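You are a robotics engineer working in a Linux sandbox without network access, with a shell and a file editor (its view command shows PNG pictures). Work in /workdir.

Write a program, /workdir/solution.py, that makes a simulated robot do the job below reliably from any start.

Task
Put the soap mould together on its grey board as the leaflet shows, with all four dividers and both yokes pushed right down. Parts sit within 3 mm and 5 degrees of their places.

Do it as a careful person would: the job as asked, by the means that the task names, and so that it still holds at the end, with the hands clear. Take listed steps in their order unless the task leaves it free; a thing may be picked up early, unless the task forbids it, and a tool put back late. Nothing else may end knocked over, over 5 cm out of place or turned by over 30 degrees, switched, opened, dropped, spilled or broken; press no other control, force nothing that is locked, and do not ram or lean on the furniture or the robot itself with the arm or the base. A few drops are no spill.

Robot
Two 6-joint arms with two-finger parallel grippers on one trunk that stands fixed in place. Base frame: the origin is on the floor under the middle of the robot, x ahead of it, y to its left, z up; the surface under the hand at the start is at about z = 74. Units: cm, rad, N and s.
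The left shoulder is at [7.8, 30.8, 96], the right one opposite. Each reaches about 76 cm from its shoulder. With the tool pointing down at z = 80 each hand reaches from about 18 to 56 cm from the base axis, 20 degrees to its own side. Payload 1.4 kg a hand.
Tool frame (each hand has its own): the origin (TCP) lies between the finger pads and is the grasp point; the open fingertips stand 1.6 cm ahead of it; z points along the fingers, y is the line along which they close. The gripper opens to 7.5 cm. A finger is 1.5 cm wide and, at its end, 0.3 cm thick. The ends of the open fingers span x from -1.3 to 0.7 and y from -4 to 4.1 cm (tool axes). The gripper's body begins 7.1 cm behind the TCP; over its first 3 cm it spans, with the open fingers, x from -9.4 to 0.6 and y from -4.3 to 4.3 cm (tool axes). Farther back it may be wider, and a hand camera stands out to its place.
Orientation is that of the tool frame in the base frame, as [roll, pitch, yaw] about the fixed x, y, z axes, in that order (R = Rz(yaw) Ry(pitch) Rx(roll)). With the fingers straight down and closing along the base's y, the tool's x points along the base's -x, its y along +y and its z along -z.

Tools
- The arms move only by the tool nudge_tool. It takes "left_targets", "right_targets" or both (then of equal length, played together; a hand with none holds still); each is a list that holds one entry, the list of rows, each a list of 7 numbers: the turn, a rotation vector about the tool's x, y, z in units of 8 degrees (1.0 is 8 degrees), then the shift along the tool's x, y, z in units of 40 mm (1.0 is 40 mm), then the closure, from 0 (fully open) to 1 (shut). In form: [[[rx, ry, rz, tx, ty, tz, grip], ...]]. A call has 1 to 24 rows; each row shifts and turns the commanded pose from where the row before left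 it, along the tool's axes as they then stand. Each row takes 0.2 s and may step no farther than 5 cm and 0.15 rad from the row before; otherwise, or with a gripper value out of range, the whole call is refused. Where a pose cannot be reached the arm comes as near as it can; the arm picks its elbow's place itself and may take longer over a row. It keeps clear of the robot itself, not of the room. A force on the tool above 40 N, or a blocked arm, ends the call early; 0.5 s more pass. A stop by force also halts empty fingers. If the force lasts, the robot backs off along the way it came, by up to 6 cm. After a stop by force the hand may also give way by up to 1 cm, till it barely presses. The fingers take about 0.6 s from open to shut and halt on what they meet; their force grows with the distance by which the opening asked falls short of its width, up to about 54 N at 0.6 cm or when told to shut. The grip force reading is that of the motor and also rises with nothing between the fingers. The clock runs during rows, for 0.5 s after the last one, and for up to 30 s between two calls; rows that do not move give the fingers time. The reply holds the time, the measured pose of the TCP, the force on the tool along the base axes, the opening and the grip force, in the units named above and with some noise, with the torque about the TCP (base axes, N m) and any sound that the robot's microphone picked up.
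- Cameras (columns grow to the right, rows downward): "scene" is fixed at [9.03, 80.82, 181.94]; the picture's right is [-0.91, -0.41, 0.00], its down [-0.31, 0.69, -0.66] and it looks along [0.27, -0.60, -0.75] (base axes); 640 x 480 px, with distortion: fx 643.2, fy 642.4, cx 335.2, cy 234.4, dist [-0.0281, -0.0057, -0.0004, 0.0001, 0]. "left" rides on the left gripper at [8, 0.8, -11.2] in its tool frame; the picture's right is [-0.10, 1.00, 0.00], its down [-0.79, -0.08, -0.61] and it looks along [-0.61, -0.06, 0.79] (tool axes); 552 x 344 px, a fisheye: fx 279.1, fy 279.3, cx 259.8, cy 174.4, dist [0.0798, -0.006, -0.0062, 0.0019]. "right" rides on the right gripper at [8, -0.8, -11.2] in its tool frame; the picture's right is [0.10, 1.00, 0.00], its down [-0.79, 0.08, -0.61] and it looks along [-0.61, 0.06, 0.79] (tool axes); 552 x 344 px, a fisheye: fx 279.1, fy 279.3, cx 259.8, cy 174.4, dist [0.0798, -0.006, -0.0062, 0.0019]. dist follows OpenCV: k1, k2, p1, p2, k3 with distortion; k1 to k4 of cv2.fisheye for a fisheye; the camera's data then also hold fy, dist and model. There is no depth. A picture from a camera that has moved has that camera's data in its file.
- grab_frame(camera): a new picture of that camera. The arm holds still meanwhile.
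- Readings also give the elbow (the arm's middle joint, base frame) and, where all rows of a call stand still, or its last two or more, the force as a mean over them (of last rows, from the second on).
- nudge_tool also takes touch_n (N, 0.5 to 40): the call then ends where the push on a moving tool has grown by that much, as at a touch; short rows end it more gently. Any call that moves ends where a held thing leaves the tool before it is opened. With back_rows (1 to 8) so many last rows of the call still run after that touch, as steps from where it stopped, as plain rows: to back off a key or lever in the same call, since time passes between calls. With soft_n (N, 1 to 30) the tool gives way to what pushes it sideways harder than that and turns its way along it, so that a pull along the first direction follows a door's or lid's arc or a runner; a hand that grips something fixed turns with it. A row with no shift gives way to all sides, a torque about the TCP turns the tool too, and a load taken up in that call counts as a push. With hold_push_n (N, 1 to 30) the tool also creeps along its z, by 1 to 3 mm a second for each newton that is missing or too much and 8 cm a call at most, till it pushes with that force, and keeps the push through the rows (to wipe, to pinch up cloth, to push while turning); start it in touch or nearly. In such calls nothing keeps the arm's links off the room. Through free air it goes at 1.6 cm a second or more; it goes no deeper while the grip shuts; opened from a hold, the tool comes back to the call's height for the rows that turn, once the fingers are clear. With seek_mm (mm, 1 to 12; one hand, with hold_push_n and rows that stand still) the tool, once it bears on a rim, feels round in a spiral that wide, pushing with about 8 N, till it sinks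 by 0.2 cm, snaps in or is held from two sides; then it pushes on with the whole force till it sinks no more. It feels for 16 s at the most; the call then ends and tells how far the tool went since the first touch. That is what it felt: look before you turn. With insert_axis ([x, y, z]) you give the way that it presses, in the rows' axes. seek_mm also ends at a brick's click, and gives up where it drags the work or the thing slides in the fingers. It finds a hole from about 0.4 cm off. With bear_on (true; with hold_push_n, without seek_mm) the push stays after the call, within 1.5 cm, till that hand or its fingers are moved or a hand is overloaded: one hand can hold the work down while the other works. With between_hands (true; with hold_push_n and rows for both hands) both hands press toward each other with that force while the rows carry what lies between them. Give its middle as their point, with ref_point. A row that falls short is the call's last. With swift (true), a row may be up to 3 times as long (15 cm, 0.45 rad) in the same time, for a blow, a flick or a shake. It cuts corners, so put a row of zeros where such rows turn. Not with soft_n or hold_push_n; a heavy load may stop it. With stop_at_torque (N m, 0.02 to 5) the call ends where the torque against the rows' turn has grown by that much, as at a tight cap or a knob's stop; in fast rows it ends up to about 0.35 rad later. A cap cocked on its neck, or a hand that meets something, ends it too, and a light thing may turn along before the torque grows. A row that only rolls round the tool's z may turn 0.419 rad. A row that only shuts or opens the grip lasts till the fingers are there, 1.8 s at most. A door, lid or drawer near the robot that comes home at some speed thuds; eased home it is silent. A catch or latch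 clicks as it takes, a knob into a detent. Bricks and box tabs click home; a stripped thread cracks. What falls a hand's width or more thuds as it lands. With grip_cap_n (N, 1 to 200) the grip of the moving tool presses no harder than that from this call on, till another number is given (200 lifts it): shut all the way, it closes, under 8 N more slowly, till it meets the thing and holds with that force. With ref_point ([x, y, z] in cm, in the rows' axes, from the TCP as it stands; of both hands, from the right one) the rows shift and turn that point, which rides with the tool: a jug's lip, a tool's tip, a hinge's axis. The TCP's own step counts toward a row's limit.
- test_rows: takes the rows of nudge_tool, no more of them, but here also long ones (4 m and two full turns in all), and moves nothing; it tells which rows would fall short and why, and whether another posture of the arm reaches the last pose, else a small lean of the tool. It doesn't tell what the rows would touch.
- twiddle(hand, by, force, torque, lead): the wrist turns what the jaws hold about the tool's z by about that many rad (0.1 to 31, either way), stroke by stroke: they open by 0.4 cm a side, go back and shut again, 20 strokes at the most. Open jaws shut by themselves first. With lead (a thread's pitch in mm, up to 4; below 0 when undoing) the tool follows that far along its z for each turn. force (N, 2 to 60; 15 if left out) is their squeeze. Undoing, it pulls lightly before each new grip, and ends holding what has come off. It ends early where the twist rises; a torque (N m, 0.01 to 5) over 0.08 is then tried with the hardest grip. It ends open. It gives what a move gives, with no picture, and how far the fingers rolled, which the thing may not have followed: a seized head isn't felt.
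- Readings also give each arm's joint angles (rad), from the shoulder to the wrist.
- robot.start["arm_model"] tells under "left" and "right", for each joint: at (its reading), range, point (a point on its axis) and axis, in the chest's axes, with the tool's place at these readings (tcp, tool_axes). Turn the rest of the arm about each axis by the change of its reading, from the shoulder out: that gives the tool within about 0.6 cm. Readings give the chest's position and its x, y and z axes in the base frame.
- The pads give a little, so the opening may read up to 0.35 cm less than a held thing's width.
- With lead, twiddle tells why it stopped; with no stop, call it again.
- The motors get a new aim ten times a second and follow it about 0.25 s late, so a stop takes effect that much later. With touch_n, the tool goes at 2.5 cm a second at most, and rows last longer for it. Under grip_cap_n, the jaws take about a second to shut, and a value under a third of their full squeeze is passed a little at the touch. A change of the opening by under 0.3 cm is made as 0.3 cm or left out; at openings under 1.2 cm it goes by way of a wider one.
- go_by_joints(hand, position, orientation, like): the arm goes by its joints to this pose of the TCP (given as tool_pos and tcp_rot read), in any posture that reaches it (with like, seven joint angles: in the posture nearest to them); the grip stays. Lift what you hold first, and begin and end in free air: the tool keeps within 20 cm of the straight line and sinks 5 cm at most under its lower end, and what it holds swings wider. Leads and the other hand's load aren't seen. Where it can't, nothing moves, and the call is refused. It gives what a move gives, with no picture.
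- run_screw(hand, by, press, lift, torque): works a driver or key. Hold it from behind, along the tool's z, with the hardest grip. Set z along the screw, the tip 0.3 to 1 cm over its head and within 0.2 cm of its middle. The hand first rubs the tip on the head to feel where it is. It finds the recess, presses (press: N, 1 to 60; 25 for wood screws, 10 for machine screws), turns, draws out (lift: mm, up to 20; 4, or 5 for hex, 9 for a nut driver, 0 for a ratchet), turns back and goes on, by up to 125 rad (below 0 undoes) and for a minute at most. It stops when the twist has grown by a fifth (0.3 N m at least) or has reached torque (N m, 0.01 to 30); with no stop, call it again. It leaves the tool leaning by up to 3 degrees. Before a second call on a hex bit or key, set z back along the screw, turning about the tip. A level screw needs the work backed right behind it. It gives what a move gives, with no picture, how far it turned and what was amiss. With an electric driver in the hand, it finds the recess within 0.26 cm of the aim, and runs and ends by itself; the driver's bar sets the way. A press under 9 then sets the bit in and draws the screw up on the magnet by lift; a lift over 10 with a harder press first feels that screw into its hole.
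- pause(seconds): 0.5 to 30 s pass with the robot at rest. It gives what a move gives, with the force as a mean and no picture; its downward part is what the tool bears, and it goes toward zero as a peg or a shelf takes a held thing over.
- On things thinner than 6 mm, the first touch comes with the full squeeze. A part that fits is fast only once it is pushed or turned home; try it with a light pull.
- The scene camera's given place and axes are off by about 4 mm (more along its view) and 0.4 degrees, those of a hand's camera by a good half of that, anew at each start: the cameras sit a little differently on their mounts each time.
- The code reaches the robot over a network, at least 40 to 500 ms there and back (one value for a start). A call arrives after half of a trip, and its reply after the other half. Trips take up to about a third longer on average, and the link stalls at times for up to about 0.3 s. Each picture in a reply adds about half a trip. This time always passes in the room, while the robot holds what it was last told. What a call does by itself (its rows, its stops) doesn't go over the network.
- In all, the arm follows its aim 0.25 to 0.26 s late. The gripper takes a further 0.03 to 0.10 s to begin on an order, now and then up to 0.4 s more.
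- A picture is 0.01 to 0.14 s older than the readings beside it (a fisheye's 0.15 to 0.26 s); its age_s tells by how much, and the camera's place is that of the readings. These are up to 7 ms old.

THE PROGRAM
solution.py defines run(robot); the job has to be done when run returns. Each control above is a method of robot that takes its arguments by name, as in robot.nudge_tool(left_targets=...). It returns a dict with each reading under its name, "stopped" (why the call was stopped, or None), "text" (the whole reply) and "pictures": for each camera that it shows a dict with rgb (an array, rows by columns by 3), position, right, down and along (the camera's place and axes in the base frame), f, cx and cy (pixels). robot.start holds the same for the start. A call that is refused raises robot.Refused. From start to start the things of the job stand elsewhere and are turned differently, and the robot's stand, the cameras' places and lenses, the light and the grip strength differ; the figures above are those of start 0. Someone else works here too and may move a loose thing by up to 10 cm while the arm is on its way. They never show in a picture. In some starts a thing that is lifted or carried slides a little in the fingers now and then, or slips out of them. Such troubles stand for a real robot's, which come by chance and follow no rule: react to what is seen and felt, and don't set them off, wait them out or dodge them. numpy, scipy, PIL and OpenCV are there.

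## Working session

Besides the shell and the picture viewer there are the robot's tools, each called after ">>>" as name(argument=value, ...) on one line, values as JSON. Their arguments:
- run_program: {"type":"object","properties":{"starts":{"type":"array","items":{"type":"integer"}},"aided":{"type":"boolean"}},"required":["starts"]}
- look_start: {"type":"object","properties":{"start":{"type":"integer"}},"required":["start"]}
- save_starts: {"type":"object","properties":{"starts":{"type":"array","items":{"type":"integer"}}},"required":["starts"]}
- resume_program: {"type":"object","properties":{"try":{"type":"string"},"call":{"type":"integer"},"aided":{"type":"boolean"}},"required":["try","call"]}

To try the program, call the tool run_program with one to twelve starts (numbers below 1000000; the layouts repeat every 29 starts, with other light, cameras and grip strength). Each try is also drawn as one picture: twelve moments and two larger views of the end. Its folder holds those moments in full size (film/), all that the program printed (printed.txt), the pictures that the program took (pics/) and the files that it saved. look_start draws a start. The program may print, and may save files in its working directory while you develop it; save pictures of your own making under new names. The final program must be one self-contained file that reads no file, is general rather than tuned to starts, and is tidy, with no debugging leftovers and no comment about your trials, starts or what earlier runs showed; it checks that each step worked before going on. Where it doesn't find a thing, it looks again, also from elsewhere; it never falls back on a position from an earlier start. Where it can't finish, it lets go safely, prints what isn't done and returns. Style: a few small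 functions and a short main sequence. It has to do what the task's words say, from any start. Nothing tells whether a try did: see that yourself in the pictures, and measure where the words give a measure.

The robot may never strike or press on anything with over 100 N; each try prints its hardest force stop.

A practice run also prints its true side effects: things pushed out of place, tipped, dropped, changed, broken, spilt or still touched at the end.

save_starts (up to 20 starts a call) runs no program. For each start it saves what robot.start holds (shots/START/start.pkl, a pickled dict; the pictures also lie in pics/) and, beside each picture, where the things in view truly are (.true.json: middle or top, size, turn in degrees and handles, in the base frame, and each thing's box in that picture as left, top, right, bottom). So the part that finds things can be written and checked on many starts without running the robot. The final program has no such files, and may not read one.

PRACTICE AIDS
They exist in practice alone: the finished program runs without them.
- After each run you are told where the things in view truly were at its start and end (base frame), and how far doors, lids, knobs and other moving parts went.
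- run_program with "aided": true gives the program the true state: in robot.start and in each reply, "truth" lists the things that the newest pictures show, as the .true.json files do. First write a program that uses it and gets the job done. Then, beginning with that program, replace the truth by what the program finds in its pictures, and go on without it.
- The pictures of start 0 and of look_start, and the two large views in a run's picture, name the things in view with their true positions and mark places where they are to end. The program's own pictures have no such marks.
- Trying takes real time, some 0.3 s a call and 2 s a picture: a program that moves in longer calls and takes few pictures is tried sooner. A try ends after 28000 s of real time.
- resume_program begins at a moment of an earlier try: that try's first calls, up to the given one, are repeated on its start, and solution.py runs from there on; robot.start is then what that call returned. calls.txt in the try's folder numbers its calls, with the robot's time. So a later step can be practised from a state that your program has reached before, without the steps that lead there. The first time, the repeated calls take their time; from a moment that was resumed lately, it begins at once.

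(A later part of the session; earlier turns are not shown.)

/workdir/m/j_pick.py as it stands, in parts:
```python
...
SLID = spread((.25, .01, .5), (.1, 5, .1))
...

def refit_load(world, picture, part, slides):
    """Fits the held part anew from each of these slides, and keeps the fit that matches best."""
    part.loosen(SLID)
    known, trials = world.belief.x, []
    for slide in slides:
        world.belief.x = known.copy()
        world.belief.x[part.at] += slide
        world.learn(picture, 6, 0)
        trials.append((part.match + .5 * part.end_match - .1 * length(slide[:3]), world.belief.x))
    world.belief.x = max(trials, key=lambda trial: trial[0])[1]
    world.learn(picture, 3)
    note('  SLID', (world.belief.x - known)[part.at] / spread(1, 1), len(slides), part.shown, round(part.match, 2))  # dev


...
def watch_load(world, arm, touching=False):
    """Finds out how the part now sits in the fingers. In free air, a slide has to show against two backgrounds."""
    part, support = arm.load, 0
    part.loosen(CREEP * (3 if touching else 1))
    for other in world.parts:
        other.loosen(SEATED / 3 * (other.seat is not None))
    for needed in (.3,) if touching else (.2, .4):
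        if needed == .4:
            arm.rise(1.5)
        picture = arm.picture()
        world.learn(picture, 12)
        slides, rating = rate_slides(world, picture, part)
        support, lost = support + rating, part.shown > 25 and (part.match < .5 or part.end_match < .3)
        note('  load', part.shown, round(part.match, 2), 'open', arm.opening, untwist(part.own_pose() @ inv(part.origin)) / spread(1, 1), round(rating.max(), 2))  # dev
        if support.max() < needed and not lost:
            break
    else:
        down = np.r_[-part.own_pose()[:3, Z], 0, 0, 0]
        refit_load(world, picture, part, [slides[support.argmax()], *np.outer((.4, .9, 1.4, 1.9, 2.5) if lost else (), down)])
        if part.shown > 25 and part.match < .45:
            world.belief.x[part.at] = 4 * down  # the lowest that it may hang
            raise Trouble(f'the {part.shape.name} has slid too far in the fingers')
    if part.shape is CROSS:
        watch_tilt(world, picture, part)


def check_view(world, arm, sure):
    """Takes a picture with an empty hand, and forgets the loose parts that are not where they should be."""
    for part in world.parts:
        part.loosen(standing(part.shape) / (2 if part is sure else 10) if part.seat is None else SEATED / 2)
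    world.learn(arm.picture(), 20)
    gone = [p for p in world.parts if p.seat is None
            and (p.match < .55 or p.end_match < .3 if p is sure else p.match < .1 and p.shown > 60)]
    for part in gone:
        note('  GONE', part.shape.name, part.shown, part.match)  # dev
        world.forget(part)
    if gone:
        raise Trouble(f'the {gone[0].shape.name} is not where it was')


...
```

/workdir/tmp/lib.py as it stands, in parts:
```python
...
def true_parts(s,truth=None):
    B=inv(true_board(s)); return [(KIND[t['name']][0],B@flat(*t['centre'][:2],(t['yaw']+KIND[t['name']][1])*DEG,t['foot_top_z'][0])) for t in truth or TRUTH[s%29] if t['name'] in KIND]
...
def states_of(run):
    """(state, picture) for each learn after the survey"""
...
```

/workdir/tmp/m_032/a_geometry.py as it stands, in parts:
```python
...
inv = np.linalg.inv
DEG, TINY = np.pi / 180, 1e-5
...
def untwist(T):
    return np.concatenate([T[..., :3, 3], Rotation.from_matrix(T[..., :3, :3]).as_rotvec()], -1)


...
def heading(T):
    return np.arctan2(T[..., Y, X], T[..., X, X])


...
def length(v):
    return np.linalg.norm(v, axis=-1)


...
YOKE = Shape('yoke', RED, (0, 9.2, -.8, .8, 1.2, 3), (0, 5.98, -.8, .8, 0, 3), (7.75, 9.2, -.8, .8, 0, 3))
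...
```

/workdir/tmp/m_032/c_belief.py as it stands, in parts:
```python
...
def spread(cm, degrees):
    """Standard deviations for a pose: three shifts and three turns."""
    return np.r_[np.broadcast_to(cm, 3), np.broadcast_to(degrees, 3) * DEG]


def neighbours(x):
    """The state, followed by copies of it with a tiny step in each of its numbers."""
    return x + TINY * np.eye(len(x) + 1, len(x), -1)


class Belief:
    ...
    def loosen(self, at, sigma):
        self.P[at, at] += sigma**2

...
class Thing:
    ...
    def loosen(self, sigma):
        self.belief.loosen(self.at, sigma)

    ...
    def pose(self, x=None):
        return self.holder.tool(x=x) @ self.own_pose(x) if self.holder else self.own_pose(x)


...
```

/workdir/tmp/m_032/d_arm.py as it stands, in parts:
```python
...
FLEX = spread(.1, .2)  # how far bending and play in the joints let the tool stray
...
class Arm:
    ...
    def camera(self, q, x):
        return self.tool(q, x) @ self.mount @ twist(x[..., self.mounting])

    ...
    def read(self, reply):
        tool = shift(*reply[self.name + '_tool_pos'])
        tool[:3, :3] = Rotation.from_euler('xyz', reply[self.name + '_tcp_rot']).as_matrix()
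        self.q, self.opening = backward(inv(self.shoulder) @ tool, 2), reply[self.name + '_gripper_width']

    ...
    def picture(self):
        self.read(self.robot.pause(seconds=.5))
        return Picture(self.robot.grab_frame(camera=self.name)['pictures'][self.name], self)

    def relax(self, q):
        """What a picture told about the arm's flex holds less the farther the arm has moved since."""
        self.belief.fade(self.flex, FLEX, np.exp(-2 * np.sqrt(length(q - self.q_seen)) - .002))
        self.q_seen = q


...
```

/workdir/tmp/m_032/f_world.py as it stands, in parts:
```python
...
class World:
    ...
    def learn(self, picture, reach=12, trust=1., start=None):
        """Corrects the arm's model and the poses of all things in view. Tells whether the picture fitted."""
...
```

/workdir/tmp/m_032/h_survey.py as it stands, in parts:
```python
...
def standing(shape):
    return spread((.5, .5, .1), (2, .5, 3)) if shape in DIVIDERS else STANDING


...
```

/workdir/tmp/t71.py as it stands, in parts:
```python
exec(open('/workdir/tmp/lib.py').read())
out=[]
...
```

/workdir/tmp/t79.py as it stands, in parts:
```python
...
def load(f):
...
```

```bash
cd /workdir && cat tmp/replay3.py; cat m/e_search.py m/h_survey.py
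```

```text
"""replay3.py RUN call... : snapshots (world, picture) just before the first learn on these calls"""
import sys,glob,pickle,cv2,os,copy
import numpy as np
RUN=sys.argv[1]; d=f"/workdir/runs/{RUN}"; want=set(map(int,sys.argv[2:]))
src=open(d+'/solution.py').read(); tail=src.split('\n_next, _once')
exec(src.split('\n_notes = []')[0]); note=lambda *a:None; describe=lambda m:''
st,L=pickle.load(open(d+'/log.pkl','rb')); fs=[f for f in sorted(glob.glob(d+'/pics/*.png'),key=lambda f:int(f.split('/')[-1].split('_')[0])) if '/000_' not in f]
class R:
    start=st; i=0; k=0; Refused=KeyError
    def __getattr__(s,name):
        if name.startswith('__'): raise AttributeError(name)
        def call(**kw):
            while name!='grab_frame' and L[R.i][0] not in (name,'grab_frame'): R.i+=1
            if name!='grab_frame' and L[R.i][0]=='grab_frame': return L[R.i-1][2]
            n,k,r=L[R.i]; R.i+=1; assert n==name,(R.i,n,name)
            if n=='grab_frame':
                r['pictures'][k['camera']]['rgb']=cv2.imread(fs[R.k])[...,::-1].copy(); R.k+=1
            return r
        return call
_log=R
if len(tail)>1: exec('_next, _once'+tail[1])
_learn=World.learn
def learn(world,picture,*a,**k):
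    if R.i in want:
        want.remove(R.i); rs=[x.robot for x in world.arms]; f=world.field; world.field=None; fl=[p.failures for p in world.parts]
        for x in world.arms: x.robot=None
        for p in world.parts: p.failures=[]
        pickle.dump((world,picture),open(f'/workdir/tmp/snap_{RUN}_{R.i}.pkl','wb')); print('snap',RUN,R.i)
        for p,x in zip(world.parts,fl): p.failures=x
        for x,r in zip(world.arms,rs): x.robot=r
        world.field=f
        if not want: sys.exit()
    return _learn(world,picture,*a,**k)
World.learn=learn
try: run(R())
except Exception as e: print('ERR',RUN,repr(e))
# ---------------------------------------------------------------- finding things

CELL = .25
TALLEST = 18.5  # of what stands on the table, the leaflet aside
CORNER = np.array([-66, -40])
GRID = np.stack(np.meshgrid(np.arange(-66, 66.1, CELL), np.arange(-40, 40.1, CELL), [0]), -1)[:, :, 0]


def rectangle(half_length, half_width, columns, rows):
    return np.array(list(product(np.linspace(-half_length, half_length, columns),
                                 np.linspace(-half_width, half_width, rows), [0])))


def mean_at(layer, cells, yaw, points):
    """The mean of a top-view layer over a pattern of points, turned by yaw and set on each of these cells."""
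    return sample(layer, cells[:, None] + put(about(Z, yaw), points)[:, :2] / CELL).mean(1)


def best_poses(likely, rate, step, count):
    """The best-rated flat poses on the likely cells of the grid, a few cm apart."""
    cells, yaws, found = np.argwhere(likely)[:30000, ::-1], np.arange(0, 180, step) * DEG, []
    scores = np.array([rate(cells, yaw) for yaw in yaws]) if len(cells) else np.zeros((0, 0))
    spots = cells * CELL + CORNER
    while scores.size and len(found) < count and scores.max() > 0:
        i, j = np.unravel_index(scores.argmax(), scores.shape)
        found.append(flat(*spots[j], yaws[i]))
        along, across = abs(put(inv(found[-1]), np.c_[spots, 0 * spots[:, 0]])[:, :2].T)
        scores[:, (along < 7) & (across < 1.5)] = 0
    return found


def spot_board(picture):
    """Where this picture, from its present pose, puts the board: a white plate in a grey frame. None if nowhere."""
    ahead = flat(*picture.pose[:2, 3], np.arctan2(*picture.pose[1::-1, Z]) - 90 * DEG, 2) @ shift(0, 25, 0)
    white, grey, green = [picture.at(picture.colours[c], put(ahead, GRID)) for c in (WHITE, GREY, TABLE)]
    plate, rim = rectangle(8.5, 5.5, 9, 7), rectangle(14, 8, 15, 9)
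    rim = rim[(abs(rim[:, X]) > 9.5) | (abs(rim[:, Y]) > 6.5)]

    def rate(cells, yaw):
        return mean_at(white - grey - green, cells, yaw, plate) + mean_at(grey - white - green, cells, yaw, rim) - .6

    found = best_poses((cv2.blur(white, (25, 25)) > .3) & (GRID[..., :2] % 1 == 0).all(-1), rate, 4, 1)
    return ahead @ found[0] @ shift(0, 0, -2) if found else None


def top_view(pictures, z, layer):
    """The mean of a layer over the pictures that show each grid point at this height."""
    total, count = 0, .3
    for picture in pictures:
        spots = put(inv(picture.pose), GRID[::4, ::4] + (0, 0, z))
        coarse = np.dstack([picture.pixels(spots), np.clip(3 - length(spots) / 20, 0, 1)]).astype(np.float32)
        fine = sample(coarse, GRID[..., :2] - CORNER)
        uv, weight = fine[..., :2], cv2.erode(sample(picture.clear, fine[..., :2]), None)[..., None] * fine[..., 2:]
        total, count = total + weight * np.atleast_3d(layer(picture, uv)), count + weight
    return total / count


def edge_tensor(image):
    gx, gy = cv2.Scharr(image, -1, 1, 0) / 16, cv2.Scharr(image, -1, 0, 1) / 16
    return np.stack([(gx * gx).sum(-1), (gy * gy).sum(-1), (gx * gy).sum(-1)], -1)


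def edge_layer(picture, uv):
    tensor = edge_tensor(sample(picture.rgb, uv))
    return tensor / (tensor[..., :1] + tensor[..., 1:2] + 40**2)


def spot_parts(pictures, shape, floor, taken):
    """Rated poses at which the pictures agree on an upright part's colour and on the edges of its top."""
    def colour(picture, uv):
        return sample(picture.colours[shape.colour] - picture.colours[TABLE], uv)

    top = floor + shape.height
    body = sum(top_view(pictures, top - down, colour) for down in (.2, .4 * shape.height))[..., 0] / 2
    edges = top_view(pictures, top, edge_layer)
    half, width = shape.half_length, shape.half_width
    patterns = rectangle(half - .3, width / 2, 15, 2), rectangle(half, width + 1.2, 9, 2), rectangle(half + 1, .1, 2, 2)

    def rate(cells, yaw):
        c, s = np.cos(yaw), np.sin(yaw)
        rims = mean_at(edges, cells, yaw, rectangle(half - .5, width, 15, 2)) @ (s * s, c * c, -2 * s * c)
        ends = mean_at(edges, cells, yaw, rectangle(half, width / 2, 2, 2)) @ (c * c, s * s, 2 * s * c)
        inside, flanks, tips = [mean_at(body, cells, yaw, points) for points in patterns]
        return inside - .3 * flanks - .15 * tips + rims + .4 * ends - .85

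    likely = (body > .1) & (body > cv2.blur(body, (33, 33)) + .1) & ~taken
    return [shift(0, 0, floor) @ pose for pose in best_poses(likely, rate, 2, 3)]


def groove_side(pictures, part):
    """Above zero if the pictures show the part's grooves on its +y face, below zero if on the other."""
    shape, evidence = part.shape, 0
    middle, step, depth = (9.78, 1.15, .6) if shape is SIDE else (0, .8, .4)
    for picture, x, side in product(pictures, {middle, -middle}, (1, -1)):
        eye = (inv(part.pose()) @ picture.pose)[:3, 3]
        spots = [(shape.half_width - depth / 2, 0)] + [(shape.half_width, z) for z in (.7, 1.5) if side * eye[Y] > 5]
        points = put(part.pose(), np.array([[(x + k * step, side * y, shape.height - z) for k in (-1, 0, 1)]
                                            for y, z in spots]))
        shade = np.log(picture.at(picture.rgb, points) + 5)
        contrast = np.minimum(length(shade[:, 1] - shade[:, 0]), length(shade[:, 1] - shade[:, 2]))
        weight = picture.at(picture.clear, points).min(1) * (20 / length(eye - (x, 0, shape.height)))**2
        evidence += side * np.minimum(contrast, .5) @ weight
    return evidence


def spot_leaflet(pictures):
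    """The pose of the leaflet's foot, a long edge with table before it (-y) and paper behind; None if not seen."""
    paper = top_view(pictures, 0, lambda p, uv: sample(p.colours[WHITE] - p.colours[TABLE], uv))[..., 0]
    line = rectangle(20, 0, 21, 1)

    def rate(cells, yaw):
        yaw -= np.pi * (yaw > np.pi / 2)
        return mean_at(paper, cells, yaw, line + (0, .6, 0)) - mean_at(paper, cells, yaw, line - (0, .6, 0)) - .7

    found = best_poses((abs(GRID[..., X]) < 15) & (abs(GRID[..., Y] - 17) < 7) & (GRID[..., X] % 1 == 0), rate, 1, 1)
    return found[0] @ about(Z, np.pi * (found[0][X, X] < 0)) if found else None


def footprints(scene, margin, cells):
    covered = np.zeros(cells.shape[:2], bool)
    for shape, pose in scene:
        covered |= (abs(put(inv(pose), cells)[..., :2]) < shape.bounds[:2, 1] + margin).all(-1)
    return covered


def carve(pictures, scene):
    """For each square cm, how high something other than this scene may stand there."""
    cells = GRID[::4, ::4]
    heights = np.full(cells.shape[:2], TALLEST)
    for picture in pictures:
        table = cv2.erode(picture.colours[TABLE], None)
        for z in 14, 11, 8, 5, 2.5, 0:
            heights[(picture.at(table, cells + (0, 0, z)) > .7) & (heights > z)] = z
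    bare = ndimage.binary_opening(heights == 0, np.ones((3, 3)))
    rows, columns = np.nonzero(bare)
    heights[np.cumsum(bare, 0) == 0] = 0
    heights[footprints(scene, 2.5, cells)] = 0
    heights = ndimage.grey_opening(heights, 2)
    heights[footprints([(s, pose) for s, pose in scene if s in DIVIDERS], (-2.5, 2.5), cells)] = 2
    leaflet = spot_leaflet(pictures)
    if leaflet is not None:
        along, behind = np.moveaxis(put(inv(leaflet), cells)[..., :2], -1, 0)
        heights = np.where((abs(along) < 22) & (behind > -.5), np.minimum(3.5 * behind + 1, 30), heights)
    heights[rows.max() + 2:] = heights[:, columns.max() + 2:] = heights[:, :columns.min()] = 99
    return heights


# ---------------------------------------------------------------- the survey

SURVEY = [(0, 0, 0), (10, -13, 30), (32, -14, 0), (33, 2, -30), (26, 12, 30), (4, 11, -20),
          (-12, -12, -30), (-32, -13, 0), (-38, 3, 30), (-28, 14, 0), (-18, 4, -40)]


def look(world, arm, target, distance=30, turn=0.):
    """A picture of the target, or None where this arm can't get one."""
    q = viewpoint(world, arm, np.array(target, float), distance, turn)
    if q is not None:
        with suppress(Trouble):
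            call_up(world, arm, q)
            return arm.picture()


def find_board(world, arm):
    """Looks from where the hand is, then round the table in front of the robot."""
    if world.find_board(arm.picture(), True):
        return
    for x, y in product((40, 52, 30), (-10, -35, 10)):
        picture = look(world, arm, (x, y, 0), 36)
        if picture and world.find_board(picture, True):
            return
    raise Trouble('the board was not found')


def reach_to(world, arm, spot):
    return length(arm.root(world.belief.x)[:2, 3] - spot[:2])


def look_round(world, spots):
    """Pictures of these spots (x, y, turn of the hand), each by the nearest arm that is tied to the board."""
    arms, pictures = [arm for arm in world.arms if arm.tied], []
    for arm, spot in product(arms, spots):
        if arm is min(arms, key=lambda other: reach_to(world, other, spot)):
            pictures += sight(world, arm, spot)
    return pictures


def sight(world, arm, spot):
    picture = look(world, arm, (*spot[:2], 2), 30, spot[2] * DEG)
    if picture:
        world.learn(picture, 20, .01)
    return [picture] if picture else []


def survey(world):
    right, left = world.arms
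    find_board(world, right)
    nearer_left = [spot for spot in SURVEY if reach_to(world, left, spot) < reach_to(world, right, spot)]
    pictures = look_round(world, [spot for spot in SURVEY if spot not in nearer_left])
    for turn in (0, -40, 40) if nearer_left else ():
        picture = look(world, left, (-3, 0, 0), 32, turn * DEG)
        if picture and world.find_board(picture, False):
            pictures.append(picture)
            break
    return pictures + look_round(world, nearer_left)


def standing(shape):
    return spread((.5, .5, .1), (2, .5, 3)) if shape in DIVIDERS else STANDING


def missing(world):
    return [shape for shape, seats in SEATS.items() for _ in seats[sum(p.shape is shape for p in world.parts):]]


def free_seats(world, shape):
    return [seat for seat in SEATS[shape] if not any(p.seat is seat for p in world.parts)]


def due_shape(world):
    """The first kind of part in the leaflet's order that has a free seat; None if all are taken."""
    return next((shape for shape in SEATS if free_seats(world, shape)), None)


def examine(world, pictures, parts, reach, trust):
    """Learns from these pictures, and gives for each part the share of its edges that they showed.
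    A part that is hardly in view gets a small share."""
    due, found = np.full(len(parts), 20.), np.zeros(len(parts))
    for picture in pictures:
        world.learn(picture, reach, trust)
        due, found = due + [p.shown for p in parts], found + [p.shown * p.match for p in parts]
    return found / due


def try_parts(world, pictures, guesses):
    """Keeps those of the guessed parts (shape, pose, seat) that the pictures bear out."""
    new = [Thing(world.belief, shape, pose, standing(shape) if seat is None else LET_GO, seat)
           for shape, pose, seat in guesses]
    world.parts += new
    for reach, trust in ((12, .01), (6, .03), (3, 1)) if new else ():
        for part, share in zip(new, examine(world, pictures, new, reach, trust)):
            if part.shape in GROOVED and part.seat is None and groove_side(pictures, part) < 0:
                part.reset(part.pose() @ about(Z, np.pi), STANDING / 2)
            note('  guess', reach, part.shape.name, round(share, 2), part.pose()[:3, 3]) if len(new) < 5 else 0  # dev
            if share < .4 and reach == 3:
                world.parts.remove(part)


def find_parts(world, pictures):
    """Adds the parts that are still missing, as far as these pictures show them standing loose."""
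    guesses, taken = [], [(p.shape, p.pose()) for p in world.parts]
    for shape, count in Counter(missing(world)).items():
        poses = spot_parts(pictures, shape, RACK_FLOOR * (shape in DIVIDERS), footprints(taken, 1, GRID))[:count]
        guesses += [(shape, pose, None) for pose in poses]
        taken += [(shape, pose) for pose in poses if shape in GROOVED]
    try_parts(world, pictures, guesses)


def take_stock(world):
    """Finds the board, the parts and what stands in the way."""
    pictures = survey(world)
    for picture in pictures:
        world.learn(picture, 6, .03)
    find_parts(world, pictures)
    world.set_heights(carve(pictures, [(t.shape, t.pose()) for t in world.board + world.parts]))


def search(world):
    """Looks for missing parts: round where they were last seen, then all over the table."""
    near = [(x + dx, y + dy, turn) for x, y, _ in world.last_seen[-1:]
            for dx, dy, turn in ((0, 0, 0), (8, -4, 40), (-8, 3, -40))]
    pictures, known = [], list(world.parts)
    for spots in near, SURVEY:
        if missing(world):
            pictures += look_round(world, spots)
            for shape, seat in [(shape, seat) for shape in SEATS for seat in free_seats(world, shape)]:
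                if shape is due_shape(world) and shape in missing(world):
                    try_parts(world, pictures, [(shape, seat, seat)])
            find_parts(world, pictures)
    found = [(p.shape, p.pose()) for p in world.parts if p not in known and p.shape not in DIVIDERS]
    world.set_heights(np.where(footprints(found, 2.5, GRID[::4, ::4]), 0, world.heights))
```

```bash
cd /workdir && cat m/k_insert.py m/i_choice.py
```

```text
# ---------------------------------------------------------------- putting in

SEATED = spread((.06, .06, .03), (.8, .2, .3))
LET_GO = spread((.1, .1, .25), (2, 1, .7))
INSPECTION = [(0, -3, 0), (5, 0, 40), (-5, 0, -40)]
SEARCH = [(0, 0), (0, 0), (0, 0), (0, .05), (0, -.05), (.08, 0), (-.08, 0), (0, .1), (0, -.1), (0, 0), (.17, 0), (-.17, 0)]


def feet(shape, pose):
    """Both ends of a part's lower edge."""
    return put(pose, np.outer((-1, 1), (shape.half_length, 0, 0)))


def level(pose):
    return flat(*pose[:2, 3], heading(pose), pose[Z, 3])


def misfit(part, goal):
    """How far each end of the part's lower edge is from the goal: along, across and up."""
    return ((feet(part.shape, part.pose()) - feet(part.shape, goal)) @ level(goal)[:3, :3]).T


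def place_of(world, move):
    """The move's goal, shifted and turned as the parts that take this one really sit."""
    shape = move.part.shape
    takers = [p for p in world.parts if p.shape is RECEIVERS[shape] and p.seat is not None]
    if move.seat is None or not takers:
        return move.goal
    ends = []
    for end in feet(shape, shift(0, 0, LEDGES[shape][0]) @ move.goal):
        taker = min(takers, key=lambda p: length(p.seat[:3, 3] - end))
        ends.append(put(taker.pose() @ inv(taker.seat), end[None])[0])
    (x, y, _), (dx, dy, _) = np.mean(ends, 0), ends[1] - ends[0]
    return flat(x, y, np.arctan2(dy, dx), move.goal[Z, 3])


def carry(arm, goals, heights, free=True):
    """Takes the load to these heights over these goals, one after the other."""
    arm.glide(*shift(0, 0, np.array(heights)) @ goals @ inv(arm.load.own_pose()), pace=.3, free=free)


def lined_up(part, goal, height):
    along, across, up = misfit(part, goal)
    leeway = 2 if part.shape is SIDE else 1
    return abs(along.mean()) < .08 * leeway and abs(across).max() < .05 and abs(up - height).max() < .25 * leeway


def line_up(world, move, offset, height):
    """Brings the load over its place. Friction lets the joints land a little differently each time, so it comes
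    down anew till the readings, and then a picture, show it in line."""
    for _ in range(3):
        goal = place_of(world, move) @ offset
        for _ in range(4):
            carry(move.arm, goal, [height + .5, height])
            note('    miss', misfit(move.part, goal).ravel()[1:] * 10)  # dev
            if lined_up(move.part, goal, height):
                break
        watch_load(world, move.arm)
        goal = place_of(world, move) @ offset
        note('    SEEN', misfit(move.part, goal).ravel()[1:] * 10)  # dev
        if lined_up(move.part, goal, height):
            break
    return goal


def sink(arm, goal, heights, give):
    """Lowers the load step by step, till something holds it up by more than this."""
    for height in heights:
        carry(arm, goal, [height], free=False)
        note('  sink', round(height, 2), misfit(arm.load, goal).ravel()[1:] * 10)  # dev
        if misfit(arm.load, goal)[Z].mean() > height + give:
            break


def dip(world, move, offset, ledge):
    goal = line_up(world, move, offset, ledge + .35 + .02 * move.part.shape.half_length)
    sink(move.arm, goal, (ledge - .65, ledge - 1.3), .45)


def hook_in(world, move, offset, ledge):
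    """Lowers a side with its near end first and leans that end on its stop and its rail, so that the rest is in line."""
    near = np.sign(move.grasp[X, 3])
    corner = shift(near * SIDE.half_length, 0, 0)
    slant = shift(-.5 * near, .1, 0) @ corner @ about(Y, near * SLANT) @ inv(corner)
    start = line_up(world, move, offset @ slant, ledge + .6)
    goal = start @ inv(slant) @ shift(.45 * near, -.15, 0)
    carry(move.arm, np.array([start, start @ shift(.9 * near, -.25, 0), goal, goal]), [.15, .15, .3, -.7], free=False)
    note('  hook', misfit(move.part, place_of(world, move)).ravel()[1:] * 10)  # dev


def is_past(move, ledge):
    up = misfit(move.part, move.goal)[Z]
    return up.min() < ledge - .68 and up.max() < ledge - (.35 if move.part.shape is SIDE else .68)


def pass_ledge(world, move, ledge):
    """Dips the load past a ledge; where it catches, lifts it and tries again, later a little aside."""
    part, arm = move.part, move.arm
    for along, across in SEARCH:
        (hook_in if part.shape is SIDE else dip)(world, move, shift(along, across, 0), ledge)
        watch_load(world, arm, touching=True)
        note('  DIP', ledge, misfit(part, place_of(world, move)).ravel()[1:] * 10, along, across)  # dev
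        if is_past(move, ledge):
            return
        arm.rise(max(.3, ledge + .5 + .02 * part.shape.half_length - misfit(part, move.goal)[Z].min()))
    raise Trouble(f'the {part.shape.name} does not go in')


def let_go(world, arm, play, pose, seat=None):
    part, arm.load = arm.load, None
    part.reset(pose, LET_GO)
    part.seat = seat
    arm.set_gap(2 * part.shape.half_width + play)
    arm.rise(HOVER)
    check_view(world, arm, part)
    for p in world.parts:  # dev
        if p.seat is not None: note('  LEFT', p.shape.name, p.shown, round(p.match, 2), untwist(inv(p.seat) @ p.pose()) / spread(.1, 1))  # dev


def at_home(part):
    return abs(misfit(part, part.seat)).max() < .3


def seated(world):
    return [part for shape in SEATS for part in world.parts if part.shape is shape and part.seat is not None]


def confirm(world, parts):
    """Looks at these parts from several sides. One that is not right down in its seat counts as loose again."""
    pictures, unseen = look_round(world, INSPECTION if parts else []), parts
    for reach, caught in (3, 0), (12, 0), (12, 1):
        if unseen:
            for part in unseen:
                part.reset(shift(0, 0, caught * LEDGES[part.shape][-1]) @ part.seat, LET_GO)
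            examine(world, pictures, unseen, reach, .03)
            shares = examine(world, pictures, unseen, 3, 1)
            for p, share in zip(unseen, shares): note('  CONFIRM', p.shape.name, round(share, 2), misfit(p, p.seat).ravel()[1:] * 10)  # dev
            unseen = [part for part, share in zip(unseen, shares) if share < .45]
    for part in reversed(parts):
        if part in unseen:
            world.forget(part)
            raise Trouble(f'the {part.shape.name} is not seen in its place')
        if not at_home(part):
            part.seat = None
            raise Trouble(f'the {part.shape.name} is not right down in its place')


def insert(world, move):
    part, arm, ledges = move.part, move.arm, LEDGES[move.part.shape]
    travel(world, arm, arm.joints(shift(0, 0, ledges[0] + 1.7) @ move.goal @ inv(part.own_pose())))
    watch_load(world, arm)
    for ledge in ledges:
        if not is_past(move, ledge):
            pass_ledge(world, move, ledge)
    sink(arm, place_of(world, move), np.arange(-.7, ledges[-1] - 1.3, 1.3)[::-1], 1.2)
    note('  DOWN', misfit(part, move.goal).ravel()[1:] * 10)  # dev
    if misfit(part, move.goal)[Z].min() > 1:
        raise Trouble(f'the {part.shape.name} does not go right down')
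    let_go(world, arm, RELEASE[part.shape], move.seat, move.seat)
    if part.match < .55 or not at_home(part):
        confirm(world, [part])


def set_down(world, arm, goal):
    travel(world, arm, arm.joints(shift(0, 0, 3) @ goal @ inv(arm.load.own_pose())))
    watch_load(world, arm)
    sink(arm, goal, (1, .3, -.3), .45)
    let_go(world, arm, 2, level(arm.load.pose()))


# ---------------------------------------------------------------- choosing what to do next

# How far from its near end and how far below its top the fingers may take a part, each with its awkwardness.
SPOTS = {SIDE: {9: 0, 7.5: .6, 6: 1.2}, END: {4.8: 0, 3.3: .6, 6.2: 5}, LONG: {5.6: 0, 4.3: .6},
         CROSS: {2.4: 0, 1.7: .6}, YOKE: {6: 0, 5: .6}}
DEPTHS = {SIDE: {2: 0, 1.2: 2, .4: 4}, END: {2.2: 0, 1.3: 2, .4: 4}, LONG: {1.2: 0, .6: 2},
          CROSS: {1.2: 0, .6: 2}, YOKE: {.7: 0, 0: 2}}
RELEASE = {SIDE: 1.6, END: 1.6, LONG: 1.2, CROSS: 1.2, YOKE: .35}  # the play between the fingers on letting go
# The heights over its seat at which a part can catch on its way down, and which parts take it.
LEDGES = {SIDE: [1.15], END: [5.5], LONG: [4.7], CROSS: [4.7, 2.25], YOKE: [2.2, 1.2]}
RECEIVERS = {SIDE: None, END: SIDE, LONG: END, CROSS: LONG, YOKE: SIDE}
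HOVER, LIFT, SLANT = 5, 5.5, 4 * DEG
# Ways to come down on a part: the hand's sideways lean, the play between the fingers, and how awkward that is.
APPROACHES = [(tip * DEG, play + abs(tip) / 25, abs(tip) / 7 + 4 - 2 * play)
              for play in (2, 1.1) for tip in (0, -10, 10, -20, 20)]
Move = namedtuple('Move', 'cost part arm grasp tip gap goal seat')


def grasps(shape):
    """Tool poses in a part's axes, and how awkward each is."""
    flip, (spot, aside), (depth, shallow), lean = [np.array(column).T for column in zip(
        *product((0, 180), SPOTS[shape].items(), DEPTHS[shape].items(), range(-20, 41, 5)))]
    tcp = shift(spot - shape.half_length, 0, shape.height - depth)
    return about(Z, flip * DEG) @ tcp @ about(Y, -lean * DEG) @ DOWN, aside + shallow + ((lean - 7) / 15)**2


def tipped(pose, tip):
    """The pose leant about the x axis through its own origin."""
    origin = shift(*np.moveaxis(pose[..., :3, 3], -1, 0))
    return origin @ about(X, tip) @ inv(origin) @ pose


def strain(world, arm, part, tools, rise, play):
    """How hard it is for the hand to be at each of these poses and to rise from it; infinite where it can't."""
    q = arm.joints(np.array([tools, shift(0, 0, rise) @ tools]))
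    stretched = np.exp(-((q[..., 2] - ELBOW_BEND) / .45)**2)
    cost = np.where(slack(q) > .04, 3 * np.exp(-slack(q) / .1) + 4 * stretched, np.inf).sum(0)
    fine = np.isfinite(cost)
    room = clearance(world, arm, q[:, fine], hand_balls(2 * part.shape.half_width + play, .75), [part]).min(0)
    cost[fine] += np.where(room > -.5, 3 * np.exp(-room / .4) + 20 * (room < -.05), np.inf)
    return cost


def shelves(world, part):
    """Poses in which a part can stand on the plate while the grip is changed."""
    poses = np.array([flat(0, y, yaw * DEG, PLATE.height) for y in (0, -2, 2) for yaw in range(-180, 180, 10)])
    ends = put(poses, load_balls(part.shape, shift(0, 0, 0))[:, :3])
    beside = [box_distance(put(inv(p.pose()), ends), p.shape.bounds) for p in world.parts if p.seat is not None]
    return poses[np.min(beside + [6.1 - abs(ends[..., Y])], (0, 2)) > 1.3]


def ways_in(shape, seat):
    """Poses in which a part may be put into its seat, and how awkward each is. A side may lean, for more reach."""
    if shape is SIDE:
        tips = np.array([0, 3, 5, 7])
        return tipped(seat, tips * DEG), .8 * tips
    flips = np.array([0] if shape is END else [0, np.pi])
    return seat @ about(Z, flips), 0 * flips


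def moves(world, part, seats):
    """The best first move toward each seat: straight there, or to the plate for a change of grip."""
    shape, arms = part.shape, [arm for arm in world.arms if arm.tied]
    holds, awkward = grasps(shape)

    def strains(tools, rise, play):
        return np.array([strain(world, arm, part, tools, rise, play) for arm in arms])

    picks = np.array([strains(part.pose() @ tipped(holds, tip), HOVER, play) + extra for tip, play, extra in APPROACHES])
    for failure in part.failures:
        picks[:, arms.index(failure.arm)] += 5 * np.exp(-np.linalg.norm(holds - failure.grasp, axis=(1, 2)))
    take, found, stops = (picks.min(0) + awkward)[:, None], [], None
    for seat in seats:
        goals, extra = ways_in(shape, seat)
        place = np.max([strains(goals[:, None] @ holds @ about(Y, -slant), LEDGES[shape][0] + 1.5, RELEASE[shape])
                        for slant in {0, SLANT * (shape is SIDE)}], 0) + extra[:, None]
        cost = take + place
        if cost.min() > 12 and shape in GROOVED:
            if stops is None:
                stops = shelves(world, part)
                there = strains(stops[:, None] @ holds, HOVER, 2)
            detour = take + there + (there + awkward + place.min(1)[:, None]).min((0, 2))[:, None] + 10
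            if detour.size and detour.min() < cost.min():
                cost, goals, seat = detour, stops, None
        a, g, h = np.unravel_index(cost.argmin(), cost.shape)
        tip, play, _ = APPROACHES[picks[:, a, h].argmin()]
        found.append(Move(cost.min(), part, arms[a], holds[h], tip, 2 * shape.half_width + play, goals[g], seat))
    return found


def next_move(world, shape):
    """The move toward the first free seat, with the loose parts shared out among the free seats in the easiest way."""
    seats = free_seats(world, shape)
    table = [moves(world, p, seats) for p in world.parts if p.shape is shape and p.seat is None]
    if not table:
        raise Trouble(f'the next {shape.name} is not found')
    shares = [[table[i][j] for j, i in enumerate(order)] for order in permutations(range(len(table)))]
    best = min(shares, key=lambda share: sum(min(m.cost, 99) for m in share) + .01 * min(share[0].cost, 99))
    if np.isinf(best[0].cost):
        raise Trouble(f'there is no way to bring the next {shape.name} to its place')
    return best[0]
```

```bash
cd /workdir/tmp && (timeout 550 python3 replay3.py 032_start238 356 368 380 392 &  (timeout 270 python3 replay3.py 032_start227 363; timeout 270 python3 replay3.py 031_start219 292); wait)
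```

```text
snap 032_start238 356
Setback: the yoke is not where it was.
snap 032_start238 368
Setback: the yoke is not where it was.
snap 032_start238 380
Setback: the yoke is not where it was.
snap 032_start238 392
ERR 032_start227 KeyError('right')
Setback: the end has slid too far in the fingers.
snap 031_start219 292
```

```bash
cd /workdir/tmp && cat > t72.py <<'E'
exec(open('/workdir/tmp/lib.py').read())
note=lambda *a:None
import copy
for f in sys.argv[1:]:
    w0,pic=pickle.load(open(f'snap_{f}.pkl','rb'))
    for mode in 'plain','again','part','flex','both':
        w,p=copy.deepcopy((w0,pic)); arm=p.arm
        w.learn(p,20)
        part=max([q for q in w.parts if q.seat is None],key=lambda q:q.shown)
        if mode!='plain':
            w,p=copy.deepcopy((w0,pic)) if mode!='again' else (w,p); arm=p.arm
            part=w.parts[[i for i,q in enumerate(w.parts) if q.shape.name==part.shape.name and length((q.pose()-part.pose())[:3,3])<2][0]]
            arm.relax(p.q)
            if mode in('part','both'): part.loosen(standing(part.shape)*2)
            if mode in('flex','both'): w.belief.loosen(arm.flex,3*FLEX)
            w.learn(p,20)
        i=w.parts.index(part)
        print(f,mode,part.shape.name,round(part.shown),round(part.match,2),round(part.end_match,2),'d part',(w.belief.x-w0.belief.x)[part.at]/spread(1,1),'flex',w.belief.x[arm.flex]/spread(1,1))
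E
python3 t72.py 032_start238_356 032_start238_368 032_start238_380 032_start238_392 031_start219_292
```

```text
032_start238_356 plain yoke 141 0.93 0.25 d part [-0.   -0.06 -0.    0.    0.    0.31] flex [-0.01 -0.01 -0.01  0.01 -0.    0.01]
032_start238_356 again yoke 141 0.93 0.25 d part [-0.   -0.06 -0.    0.    0.    0.31] flex [-0.01 -0.01 -0.01  0.01  0.    0.01]
032_start238_356 part yoke 145 0.92 0.25 d part [-0.31 -0.07 -0.    0.    0.02  0.33] flex [-0.   -0.   -0.01  0.    0.01  0.  ]
032_start238_356 flex yoke 141 0.93 0.25 d part [-0.   -0.03 -0.    0.    0.    0.26] flex [-0.02 -0.05 -0.03  0.04  0.04  0.03]
032_start238_356 both yoke 146 0.95 1.0 d part [-0.69 -0.05 -0.   -0.01  0.02  0.32] flex [ 0.05 -0.01 -0.04 -0.01  0.21 -0.03]
032_start238_368 plain yoke 87 0.93 0.25 d part [-0.02 -0.02  0.    0.    0.   -0.25] flex [ 0.01 -0.    0.01  0.    0.02 -0.01]
032_start238_368 again yoke 87 0.93 0.25 d part [-0.04 -0.02  0.    0.    0.   -0.25] flex [ 0.02  0.    0.01 -0.    0.03 -0.01]
032_start238_368 part yoke 93 0.94 0.62 d part [-0.57 -0.02  0.   -0.01  0.01 -0.25] flex [ 0.02  0.    0.01  0.    0.02 -0.01]
032_start238_368 flex yoke 90 0.97 0.8 d part [-0.04 -0.02  0.   -0.    0.   -0.21] flex [ 0.15  0.02  0.08 -0.02  0.16 -0.09]
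032_start238_368 both yoke 91 0.96 0.73 d part [-0.35 -0.03  0.   -0.01  0.01 -0.26] flex [ 0.07  0.02  0.04  0.    0.08 -0.04]
032_start238_380 plain yoke 183 0.53 0.14 d part [-0.09  0.04 -0.    0.03  0.    0.08] flex [ 0.02  0.01 -0.   -0.03  0.02  0.01]
032_start238_380 again yoke 191 0.44 0.14 d part [-0.12  0.04 -0.    0.06  0.01  0.1 ] flex [ 0.02  0.01 -0.   -0.05  0.04  0.02]
032_start238_380 part yoke 159 0.43 0.5 d part [-0.44  0.11  0.    0.01  0.02  0.07] flex [ 0.02  0.01  0.02 -0.01  0.03 -0.  ]
032_start238_380 flex yoke 142 0.25 0.5 d part [0. 0. 0. 0. 0. 0.] flex [ 0.01 -0.    0.   -0.    0.01  0.  ]
032_start238_380 both yoke 188 0.31 0.5 d part [0. 0. 0. 0. 0. 0.] flex [ 0.01 -0.    0.   -0.    0.01  0.  ]
032_start238_392 plain yoke 149 0.99 1.0 d part [-0.16  0.02  0.   -0.    0.01 -0.08] flex [ 0.04  0.01  0.01 -0.01  0.07 -0.03]
032_start238_392 again yoke 244 1.0 1.0 d part [-0.21  0.02  0.    0.03  0.02 -0.1 ] flex [ 0.03  0.01 -0.01 -0.03  0.08 -0.02]
032_start238_392 part yoke 247 1.0 1.0 d part [-0.41  0.04 -0.    0.06  0.01 -0.11] flex [-0.   -0.01 -0.02 -0.01  0.02 -0.01]
032_start238_392 flex yoke 244 1.0 1.0 d part [-0.08  0.01 -0.    0.01  0.01 -0.08] flex [ 0.09  0.   -0.07 -0.14  0.26 -0.05]
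032_start238_392 both yoke 247 1.0 1.0 d part [-0.4   0.03 -0.    0.02  0.01 -0.11] flex [ 0.   -0.02 -0.07 -0.05  0.1  -0.02]
031_start219_292 plain long divider 239 0.66 0.75 d part [ 0.01  0.01  0.    0.    0.   -0.01] flex [ 0.01 -0.03  0.05  0.04  0.05  0.03]
031_start219_292 again long divider 239 0.66 0.75 d part [ 0.01  0.01  0.    0.01 -0.   -0.02] flex [ 0.01 -0.02  0.06  0.04  0.06  0.05]
031_start219_292 part long divider 239 0.66 0.83 d part [ 0.03  0.02 -0.    0.02 -0.02 -0.03] flex [ 0.01 -0.02  0.05  0.05  0.05  0.03]
031_start219_292 flex long divider 239 0.65 0.75 d part [ 0.    0.01  0.    0.01 -0.   -0.03] flex [ 0.02 -0.01  0.09  0.02  0.06  0.09]
031_start219_292 both long divider 239 0.66 0.75 d part [ 0.02  0.01 -0.    0.03 -0.01 -0.07] flex [ 0.02 -0.01  0.07  0.06  0.06  0.1 ]
```

```bash
cd /workdir/tmp && cat > t73.py <<'E'
exec(open('/workdir/tmp/lib.py').read())
run='032_start238'
for s,pic in states_of(run):
    if s['call'] in (356,359,362,365,368,380,392,397) and s['truth']:
        tp=[(sh,p) for sh,p in true_parts(238,s['truth']) if sh is YOKE]
        for t in s['things']:
            if t[0]=='yoke' and t[2]>0 and tp:
                p=min(tp,key=lambda q:length((q[1]-t[1])[:3,3]))[1]
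                print(s['call'],s['arm'],t[1][:3,3],round(heading(t[1])/DEG,1),'true',p[:3,3],round(heading(p)/DEG,1),round(t[2]),round(t[3],2))
E
python3 t73.py | uniq | head -40
cat > t74.py <<'E'
exec(open('/workdir/tmp/lib.py').read())
for f in sys.argv[1:]:
    w,p=pickle.load(open(f'snap_{f}.pkl','rb')); a=p.arm; a.relax(p.q)
    T=a.camera(p.q,neighbours(w.belief.x)); J=(untwist(inv(T[0])@T[1:])/TINY).T
    print(f,p.q/DEG,'sd cam',np.sqrt(np.diag(J@w.belief.P@J.T))/spread(1,1),'offsets',w.belief.x[a.offsets]/DEG,w.belief.x[a.sag]/DEG)
E
python3 t74.py 032_start238_356 032_start238_368 032_start238_380 032_start238_392
```

```text
356 right [-37.07   4.86  -0.02] 9.2 true [-36.65   4.73   0.  ] -171.0 141 0.93
362 right [ -9.32 -16.21  -0.01] 12.8 true [ -9.08 -16.2    0.  ] 13.0 115 0.96
365 right [ -9.29 -16.2   -0.01] 12.8 true [ -9.08 -16.2    0.  ] 13.0 114 0.96
365 right [-12.2   -0.     4.72] 90.0 true [ -9.08 -16.2    0.  ] 13.0 11 0.0
365 right [ -9.27 -16.2   -0.01] 12.8 true [ -9.08 -16.2    0.  ] 13.0 114 0.96
365 right [-12.2   -0.     4.72] 90.0 true [ -9.08 -16.2    0.  ] 13.0 11 0.0
365 right [ -9.26 -16.22  -0.01] 12.9 true [ -9.08 -16.2    0.  ] 13.0 115 0.95
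365 right [-12.2   -0.     4.72] 90.0 true [ -9.08 -16.2    0.  ] 13.0 11 0.0
365 right [ -9.27 -16.24  -0.01] 12.9 true [ -9.08 -16.2    0.  ] 13.0 115 0.95
365 right [ -9.27 -16.25  -0.01] 12.9 true [ -9.08 -16.2    0.  ] 13.0 113 0.95
365 right [ -9.27 -16.25  -0.01] 12.8 true [ -9.08 -16.2    0.  ] 13.0 116 0.95
365 right [-37.32   5.02   0.  ] 9.5 true [-36.65   4.73   0.  ] -171.0 271 0.86
365 right [ -9.28 -16.26  -0.01] 12.8 true [ -9.08 -16.2    0.  ] 13.0 115 0.96
365 right [-37.11   5.    -0.  ] 8.9 true [-36.65   4.73   0.  ] -171.0 168 0.9
365 right [-37.35   5.03  -0.  ] 8.8 true [-36.65   4.73   0.  ] -171.0 204 0.91
365 right [-37.31   5.01  -0.  ] 9.4 true [-36.65   4.73   0.  ] -171.0 272 0.89
365 right [ -9.28 -16.26  -0.01] 12.9 true [ -9.08 -16.2    0.  ] 13.0 115 0.96
365 right [-37.17   4.99  -0.  ] 9.1 true [-36.65   4.73   0.  ] -171.0 168 0.9
365 right [-37.27   5.01  -0.  ] 8.9 true [-36.65   4.73   0.  ] -171.0 204 0.94
365 right [-37.26   5.    -0.  ] 9.3 true [-36.65   4.73   0.  ] -171.0 273 0.94
365 right [ -9.29 -16.25  -0.01] 12.9 true [ -9.08 -16.2    0.  ] 13.0 116 0.96
365 right [-37.2    4.98  -0.  ] 9.2 true [-36.65   4.73   0.  ] -171.0 167 0.84
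365 right [-37.22   4.99  -0.  ] 9.2 true [-36.65   4.73   0.  ] -171.0 203 0.97
368 right [-37.24   4.96  -0.  ] 9.0 true [-36.65   4.73   0.  ] -171.0 87 0.93
380 right [-37.41   5.01   0.01] 9.3 true [-36.65   4.73   0.  ] -171.0 183 0.54
392 right [-37.23   4.92  -0.  ] 9.1 true [-36.65   4.73   0.  ] -171.0 149 0.99
397 right [-36.95   5.56   4.87] 8.4 true [-36.44   4.94   4.5 ] -171.0 75 0.61
032_start238_356 [13.67 64.88 47.49 32.13 16.61 37.62] sd cam [0.12 0.12 0.11 0.21 0.21 0.22] offsets [-3.52  0.59  0.46 -2.88  1.48  0.45] [0.3  0.12]
032_start238_368 [16.35 63.07 52.   28.42  6.2  40.94] sd cam [0.12 0.12 0.11 0.21 0.21 0.21] offsets [-4.08  0.52  0.33 -2.67  1.48  0.45] [0.37 0.1 ]
032_start238_380 [16.37 63.75 52.9  28.31  6.05 41.33] sd cam [0.12 0.12 0.11 0.21 0.21 0.21] offsets [-4.51  0.49  0.26 -2.55  1.47  0.44] [0.5  0.07]
032_start238_392 [16.16 62.48 52.45 27.68  6.37 41.18] sd cam [0.12 0.12 0.11 0.21 0.21 0.21] offsets [-4.53  0.46  0.27 -2.52  1.48  0.45] [0.51 0.06]
```

```bash
cd /workdir/tmp && cat > t72.py <<'E'
exec(open('/workdir/tmp/lib.py').read())
note=lambda *a:None
import copy
def refit(world, picture, part, slides):
    known, trials = world.belief.x, []
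    for slide in slides:
        world.belief.x = known.copy()
        world.belief.x[part.at] += slide
        world.learn(picture, 6, 0)
        trials.append((part.match + .5 * part.end_match - .1 * length(slide[:3]), world.belief.x))
        print('    ',slide[0],round(part.match,2),round(part.end_match,2))
    world.belief.x = max(trials, key=lambda trial: trial[0])[1]
    world.learn(picture, 3)
for f,name in (('032_start238_356','yoke'),('032_start238_368','yoke'),('032_start238_380','yoke'),('032_start238_392','yoke'),('031_start219_292','end')):
    w0,pic=pickle.load(open(f'snap_{f}.pkl','rb'))
    w,p=copy.deepcopy((w0,pic)); arm=p.arm
    w.learn(p,20)
    part=max([q for q in w.parts if q.seat is None and q.shape.name==name],key=lambda q:q.shown)
    print(f,part.shape.name,round(part.shown),round(part.match,2),round(part.end_match,2),'d part',(w.belief.x-w0.belief.x)[part.at]/spread(1,1))
    refit(w,p,part,np.outer((0,-.5,.5,-1,1),np.eye(6)[X]))
    print(f,part.shape.name,round(part.shown),round(part.match,2),round(part.end_match,2),'d part',(w.belief.x-w0.belief.x)[part.at]/spread(1,1),'flex',w.belief.x[arm.flex]/spread(1,1))
E
python3 t72.py; grep -B3 -A12 "GONE end" ../runs/031_start219/notes.txt | cut -c1-150;  grep -B3 -A12 "GONE yoke" ../runs/032_start227/notes.txt | cut -c1-150
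```

```text
032_start238_356 yoke 141 0.93 0.25 d part [-0.   -0.06 -0.    0.    0.    0.31]
     0.0 0.93 0.25
     -0.5 0.92 0.25
     0.5 0.94 0.25
     -1.0 0.96 1.0
     1.0 0.96 0.25
032_start238_356 yoke 148 0.95 1.0 d part [-1.02 -0.05 -0.   -0.    0.01  0.34] flex [-0.01 -0.01 -0.02 -0.01  0.01 -0.01]
032_start238_368 yoke 87 0.93 0.25 d part [-0.02 -0.02  0.    0.    0.   -0.25]
     0.0 0.93 0.25
     -0.5 0.95 0.67
     0.5 0.93 0.25
     -1.0 0.92 0.57
     1.0 0.93 0.25
032_start238_368 yoke 92 0.95 0.67 d part [-0.55 -0.02  0.   -0.    0.   -0.25] flex [ 0.02  0.    0.01 -0.    0.03 -0.02]
032_start238_380 yoke 183 0.53 0.14 d part [-0.09  0.04 -0.    0.03  0.    0.08]
     0.0 0.44 0.14
     -0.5 0.48 0.57
     0.5 0.51 0.14
     -1.0 0.42 0.12
     1.0 0.55 0.18
032_start238_380 yoke 186 0.47 0.57 d part [-0.58  0.03 -0.    0.06  0.01  0.08] flex [ 0.01  0.   -0.01 -0.05  0.03  0.03]
032_start238_392 yoke 149 0.99 1.0 d part [-0.16  0.02  0.   -0.    0.01 -0.08]
     0.0 1.0 1.0
     -0.5 0.91 0.18
     0.5 0.96 0.25
     -1.0 0.88 0.14
     1.0 0.97 0.25
032_start238_392 yoke 150 0.99 1.0 d part [-0.24  0.02 -0.    0.03  0.02 -0.1 ] flex [ 0.03  0.   -0.02 -0.04  0.09 -0.03]
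031_start219_292 end 118 0.77 0.22 d part [-0.11 -0.12  0.08  0.   -0.29  0.37]
     0.0 0.73 0.22
     -0.5 1.0 1.0
     0.5 0.76 0.14
     -1.0 0.65 0.11
     1.0 0.78 0.17
031_start219_292 end 83 1.0 1.0 d part [-0.63 -0.13  0.14 -0.04  0.13  0.36] flex [ 0.01 -0.02  0.06  0.02  0.07  0.05]
[286]   sink -1.2 [  2.99  -0.01  -0.27 -13.67 -12.76]
[287]   sink -1.8 [ -1.88  -1.35  -0.94 -16.3  -17.37]
[288]   sink -2.4 [ -7.03  -1.22  -1.35 -16.4  -19.98]
[292]   GONE end 118.0 0.7711864406779662
[301]   CONFIRM side 0.92 [0.35 0.78 1.09 0.77 0.11]
[301]   CONFIRM side 0.72 [ 0.39 -0.17 -0.07 -0.1   0.45]
[301]   CONFIRM end 0.85 [-0.29 -0.72  0.32  0.09  0.35]
[301] TROUBLE the end has slid too far in the fingers
[310]   guess 12 end 0.0 [-9.78  0.    1.4 ]
[310]   guess 6 end 0.0 [-9.78  0.    1.4 ]
[310]   guess 3 end 0.0 [-9.78  0.    1.4 ]
[310]   guess 12 end 0.83 [34.2  -9.49 -0.  ]
[310]   guess 6 end 0.92 [34.2  -9.47 -0.  ]
[310]   guess 3 end 0.92 [34.2  -9.47 -0.  ]
[310] MOVE end R3.3/25 c3
[313]   seen 120.0 0.95 [-0.07 -0.01  0.03 -0.07 -0.   -0.13]
[359]   LEFT cross divider 77.0 0.73 [ 0.37  0.    0.6   0.05 -0.29 -0.16]
[359]   LEFT cross divider 42.0 1.0 [ 0.   -0.22 -0.06  0.65 -0.01  0.09]
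[359] MOVE yoke L6.0/20 t20 shallow tight c10
[363]   GONE yoke 91.0 0.8351648351648352
[363] TROUBLE the yoke is not where it was
[372]   guess 12 yoke 0.03 [-12.21   0.     4.62]
[372]   guess 6 yoke 0.03 [-12.21   0.     4.62]
[372]   guess 3 yoke 0.03 [-12.21   0.     4.62]
[372]   guess 12 yoke 0.0 [12.2  0.   4.7]
[372]   guess 6 yoke 0.0 [12.2  0.   4.7]
[372]   guess 3 yoke 0.0 [12.2  0.   4.7]
[372]   guess 12 yoke 0.89 [-34.69  12.52  -0.  ]
[372]   guess 6 yoke 0.89 [-34.67  12.53  -0.01]
[372]   guess 3 yoke 0.89 [-34.67  12.53  -0.01]
[372] MOVE yoke L6.0/20 t20 shallow c9
[375]   seen 181.0 0.81 [-0.02 -0.08 -0.02 -0.02  0.01 -0.02]
```

```bash
cd /workdir && python3 - <<'E'
p='m/j_pick.py'; s=open(p).read()
s=s.replace('''def refit_load(world, picture, part, slides):
    """Fits the held part anew from each of these slides, and keeps the fit that matches best."""
    part.loosen(SLID)
''','''def refit(world, picture, part, slides):
    """Fits the part anew from each of these slides, and keeps the fit that matches best."""
''')
s=s.replace('''        refit_load(world, picture, part, [''','''        part.loosen(SLID)
        refit(world, picture, part, [''')
s=s.replace('''    world.learn(arm.picture(), 20)
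    gone =''','''    picture = arm.picture()
    world.learn(picture, 20)
    if sure.seat is None and sure.match > .4 and sure.end_match < .3:
        refit(world, picture, sure, np.outer((0, -.5, .5, -1, 1), np.eye(6)[X]))
    gone =''')
open(p,'w').write(s)
E
diff tmp/m_032/j_pick.py m/j_pick.py; ./build.sh
```

```text
26,28c26,27
< def refit_load(world, picture, part, slides):
<     """Fits the held part anew from each of these slides, and keeps the fit that matches best."""
<     part.loosen(SLID)
---
> def refit(world, picture, part, slides):
>     """Fits the part anew from each of these slides, and keeps the fit that matches best."""
76c75,76
<         refit_load(world, picture, part, [slides[support.argmax()], *np.outer((.4, .9, 1.4, 1.9, 2.5) if lost else (), down)])
---
>         part.loosen(SLID)
>         refit(world, picture, part, [slides[support.argmax()], *np.outer((.4, .9, 1.4, 1.9, 2.5) if lost else (), down)])
88c88,91
<     world.learn(arm.picture(), 20)
---
>     picture = arm.picture()
>     world.learn(picture, 20)
>     if sure.seat is None and sure.match > .4 and sure.end_match < .3:
>         refit(world, picture, sure, np.outer((0, -.5, .5, -1, 1), np.eye(6)[X]))
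1568 solution.py
```

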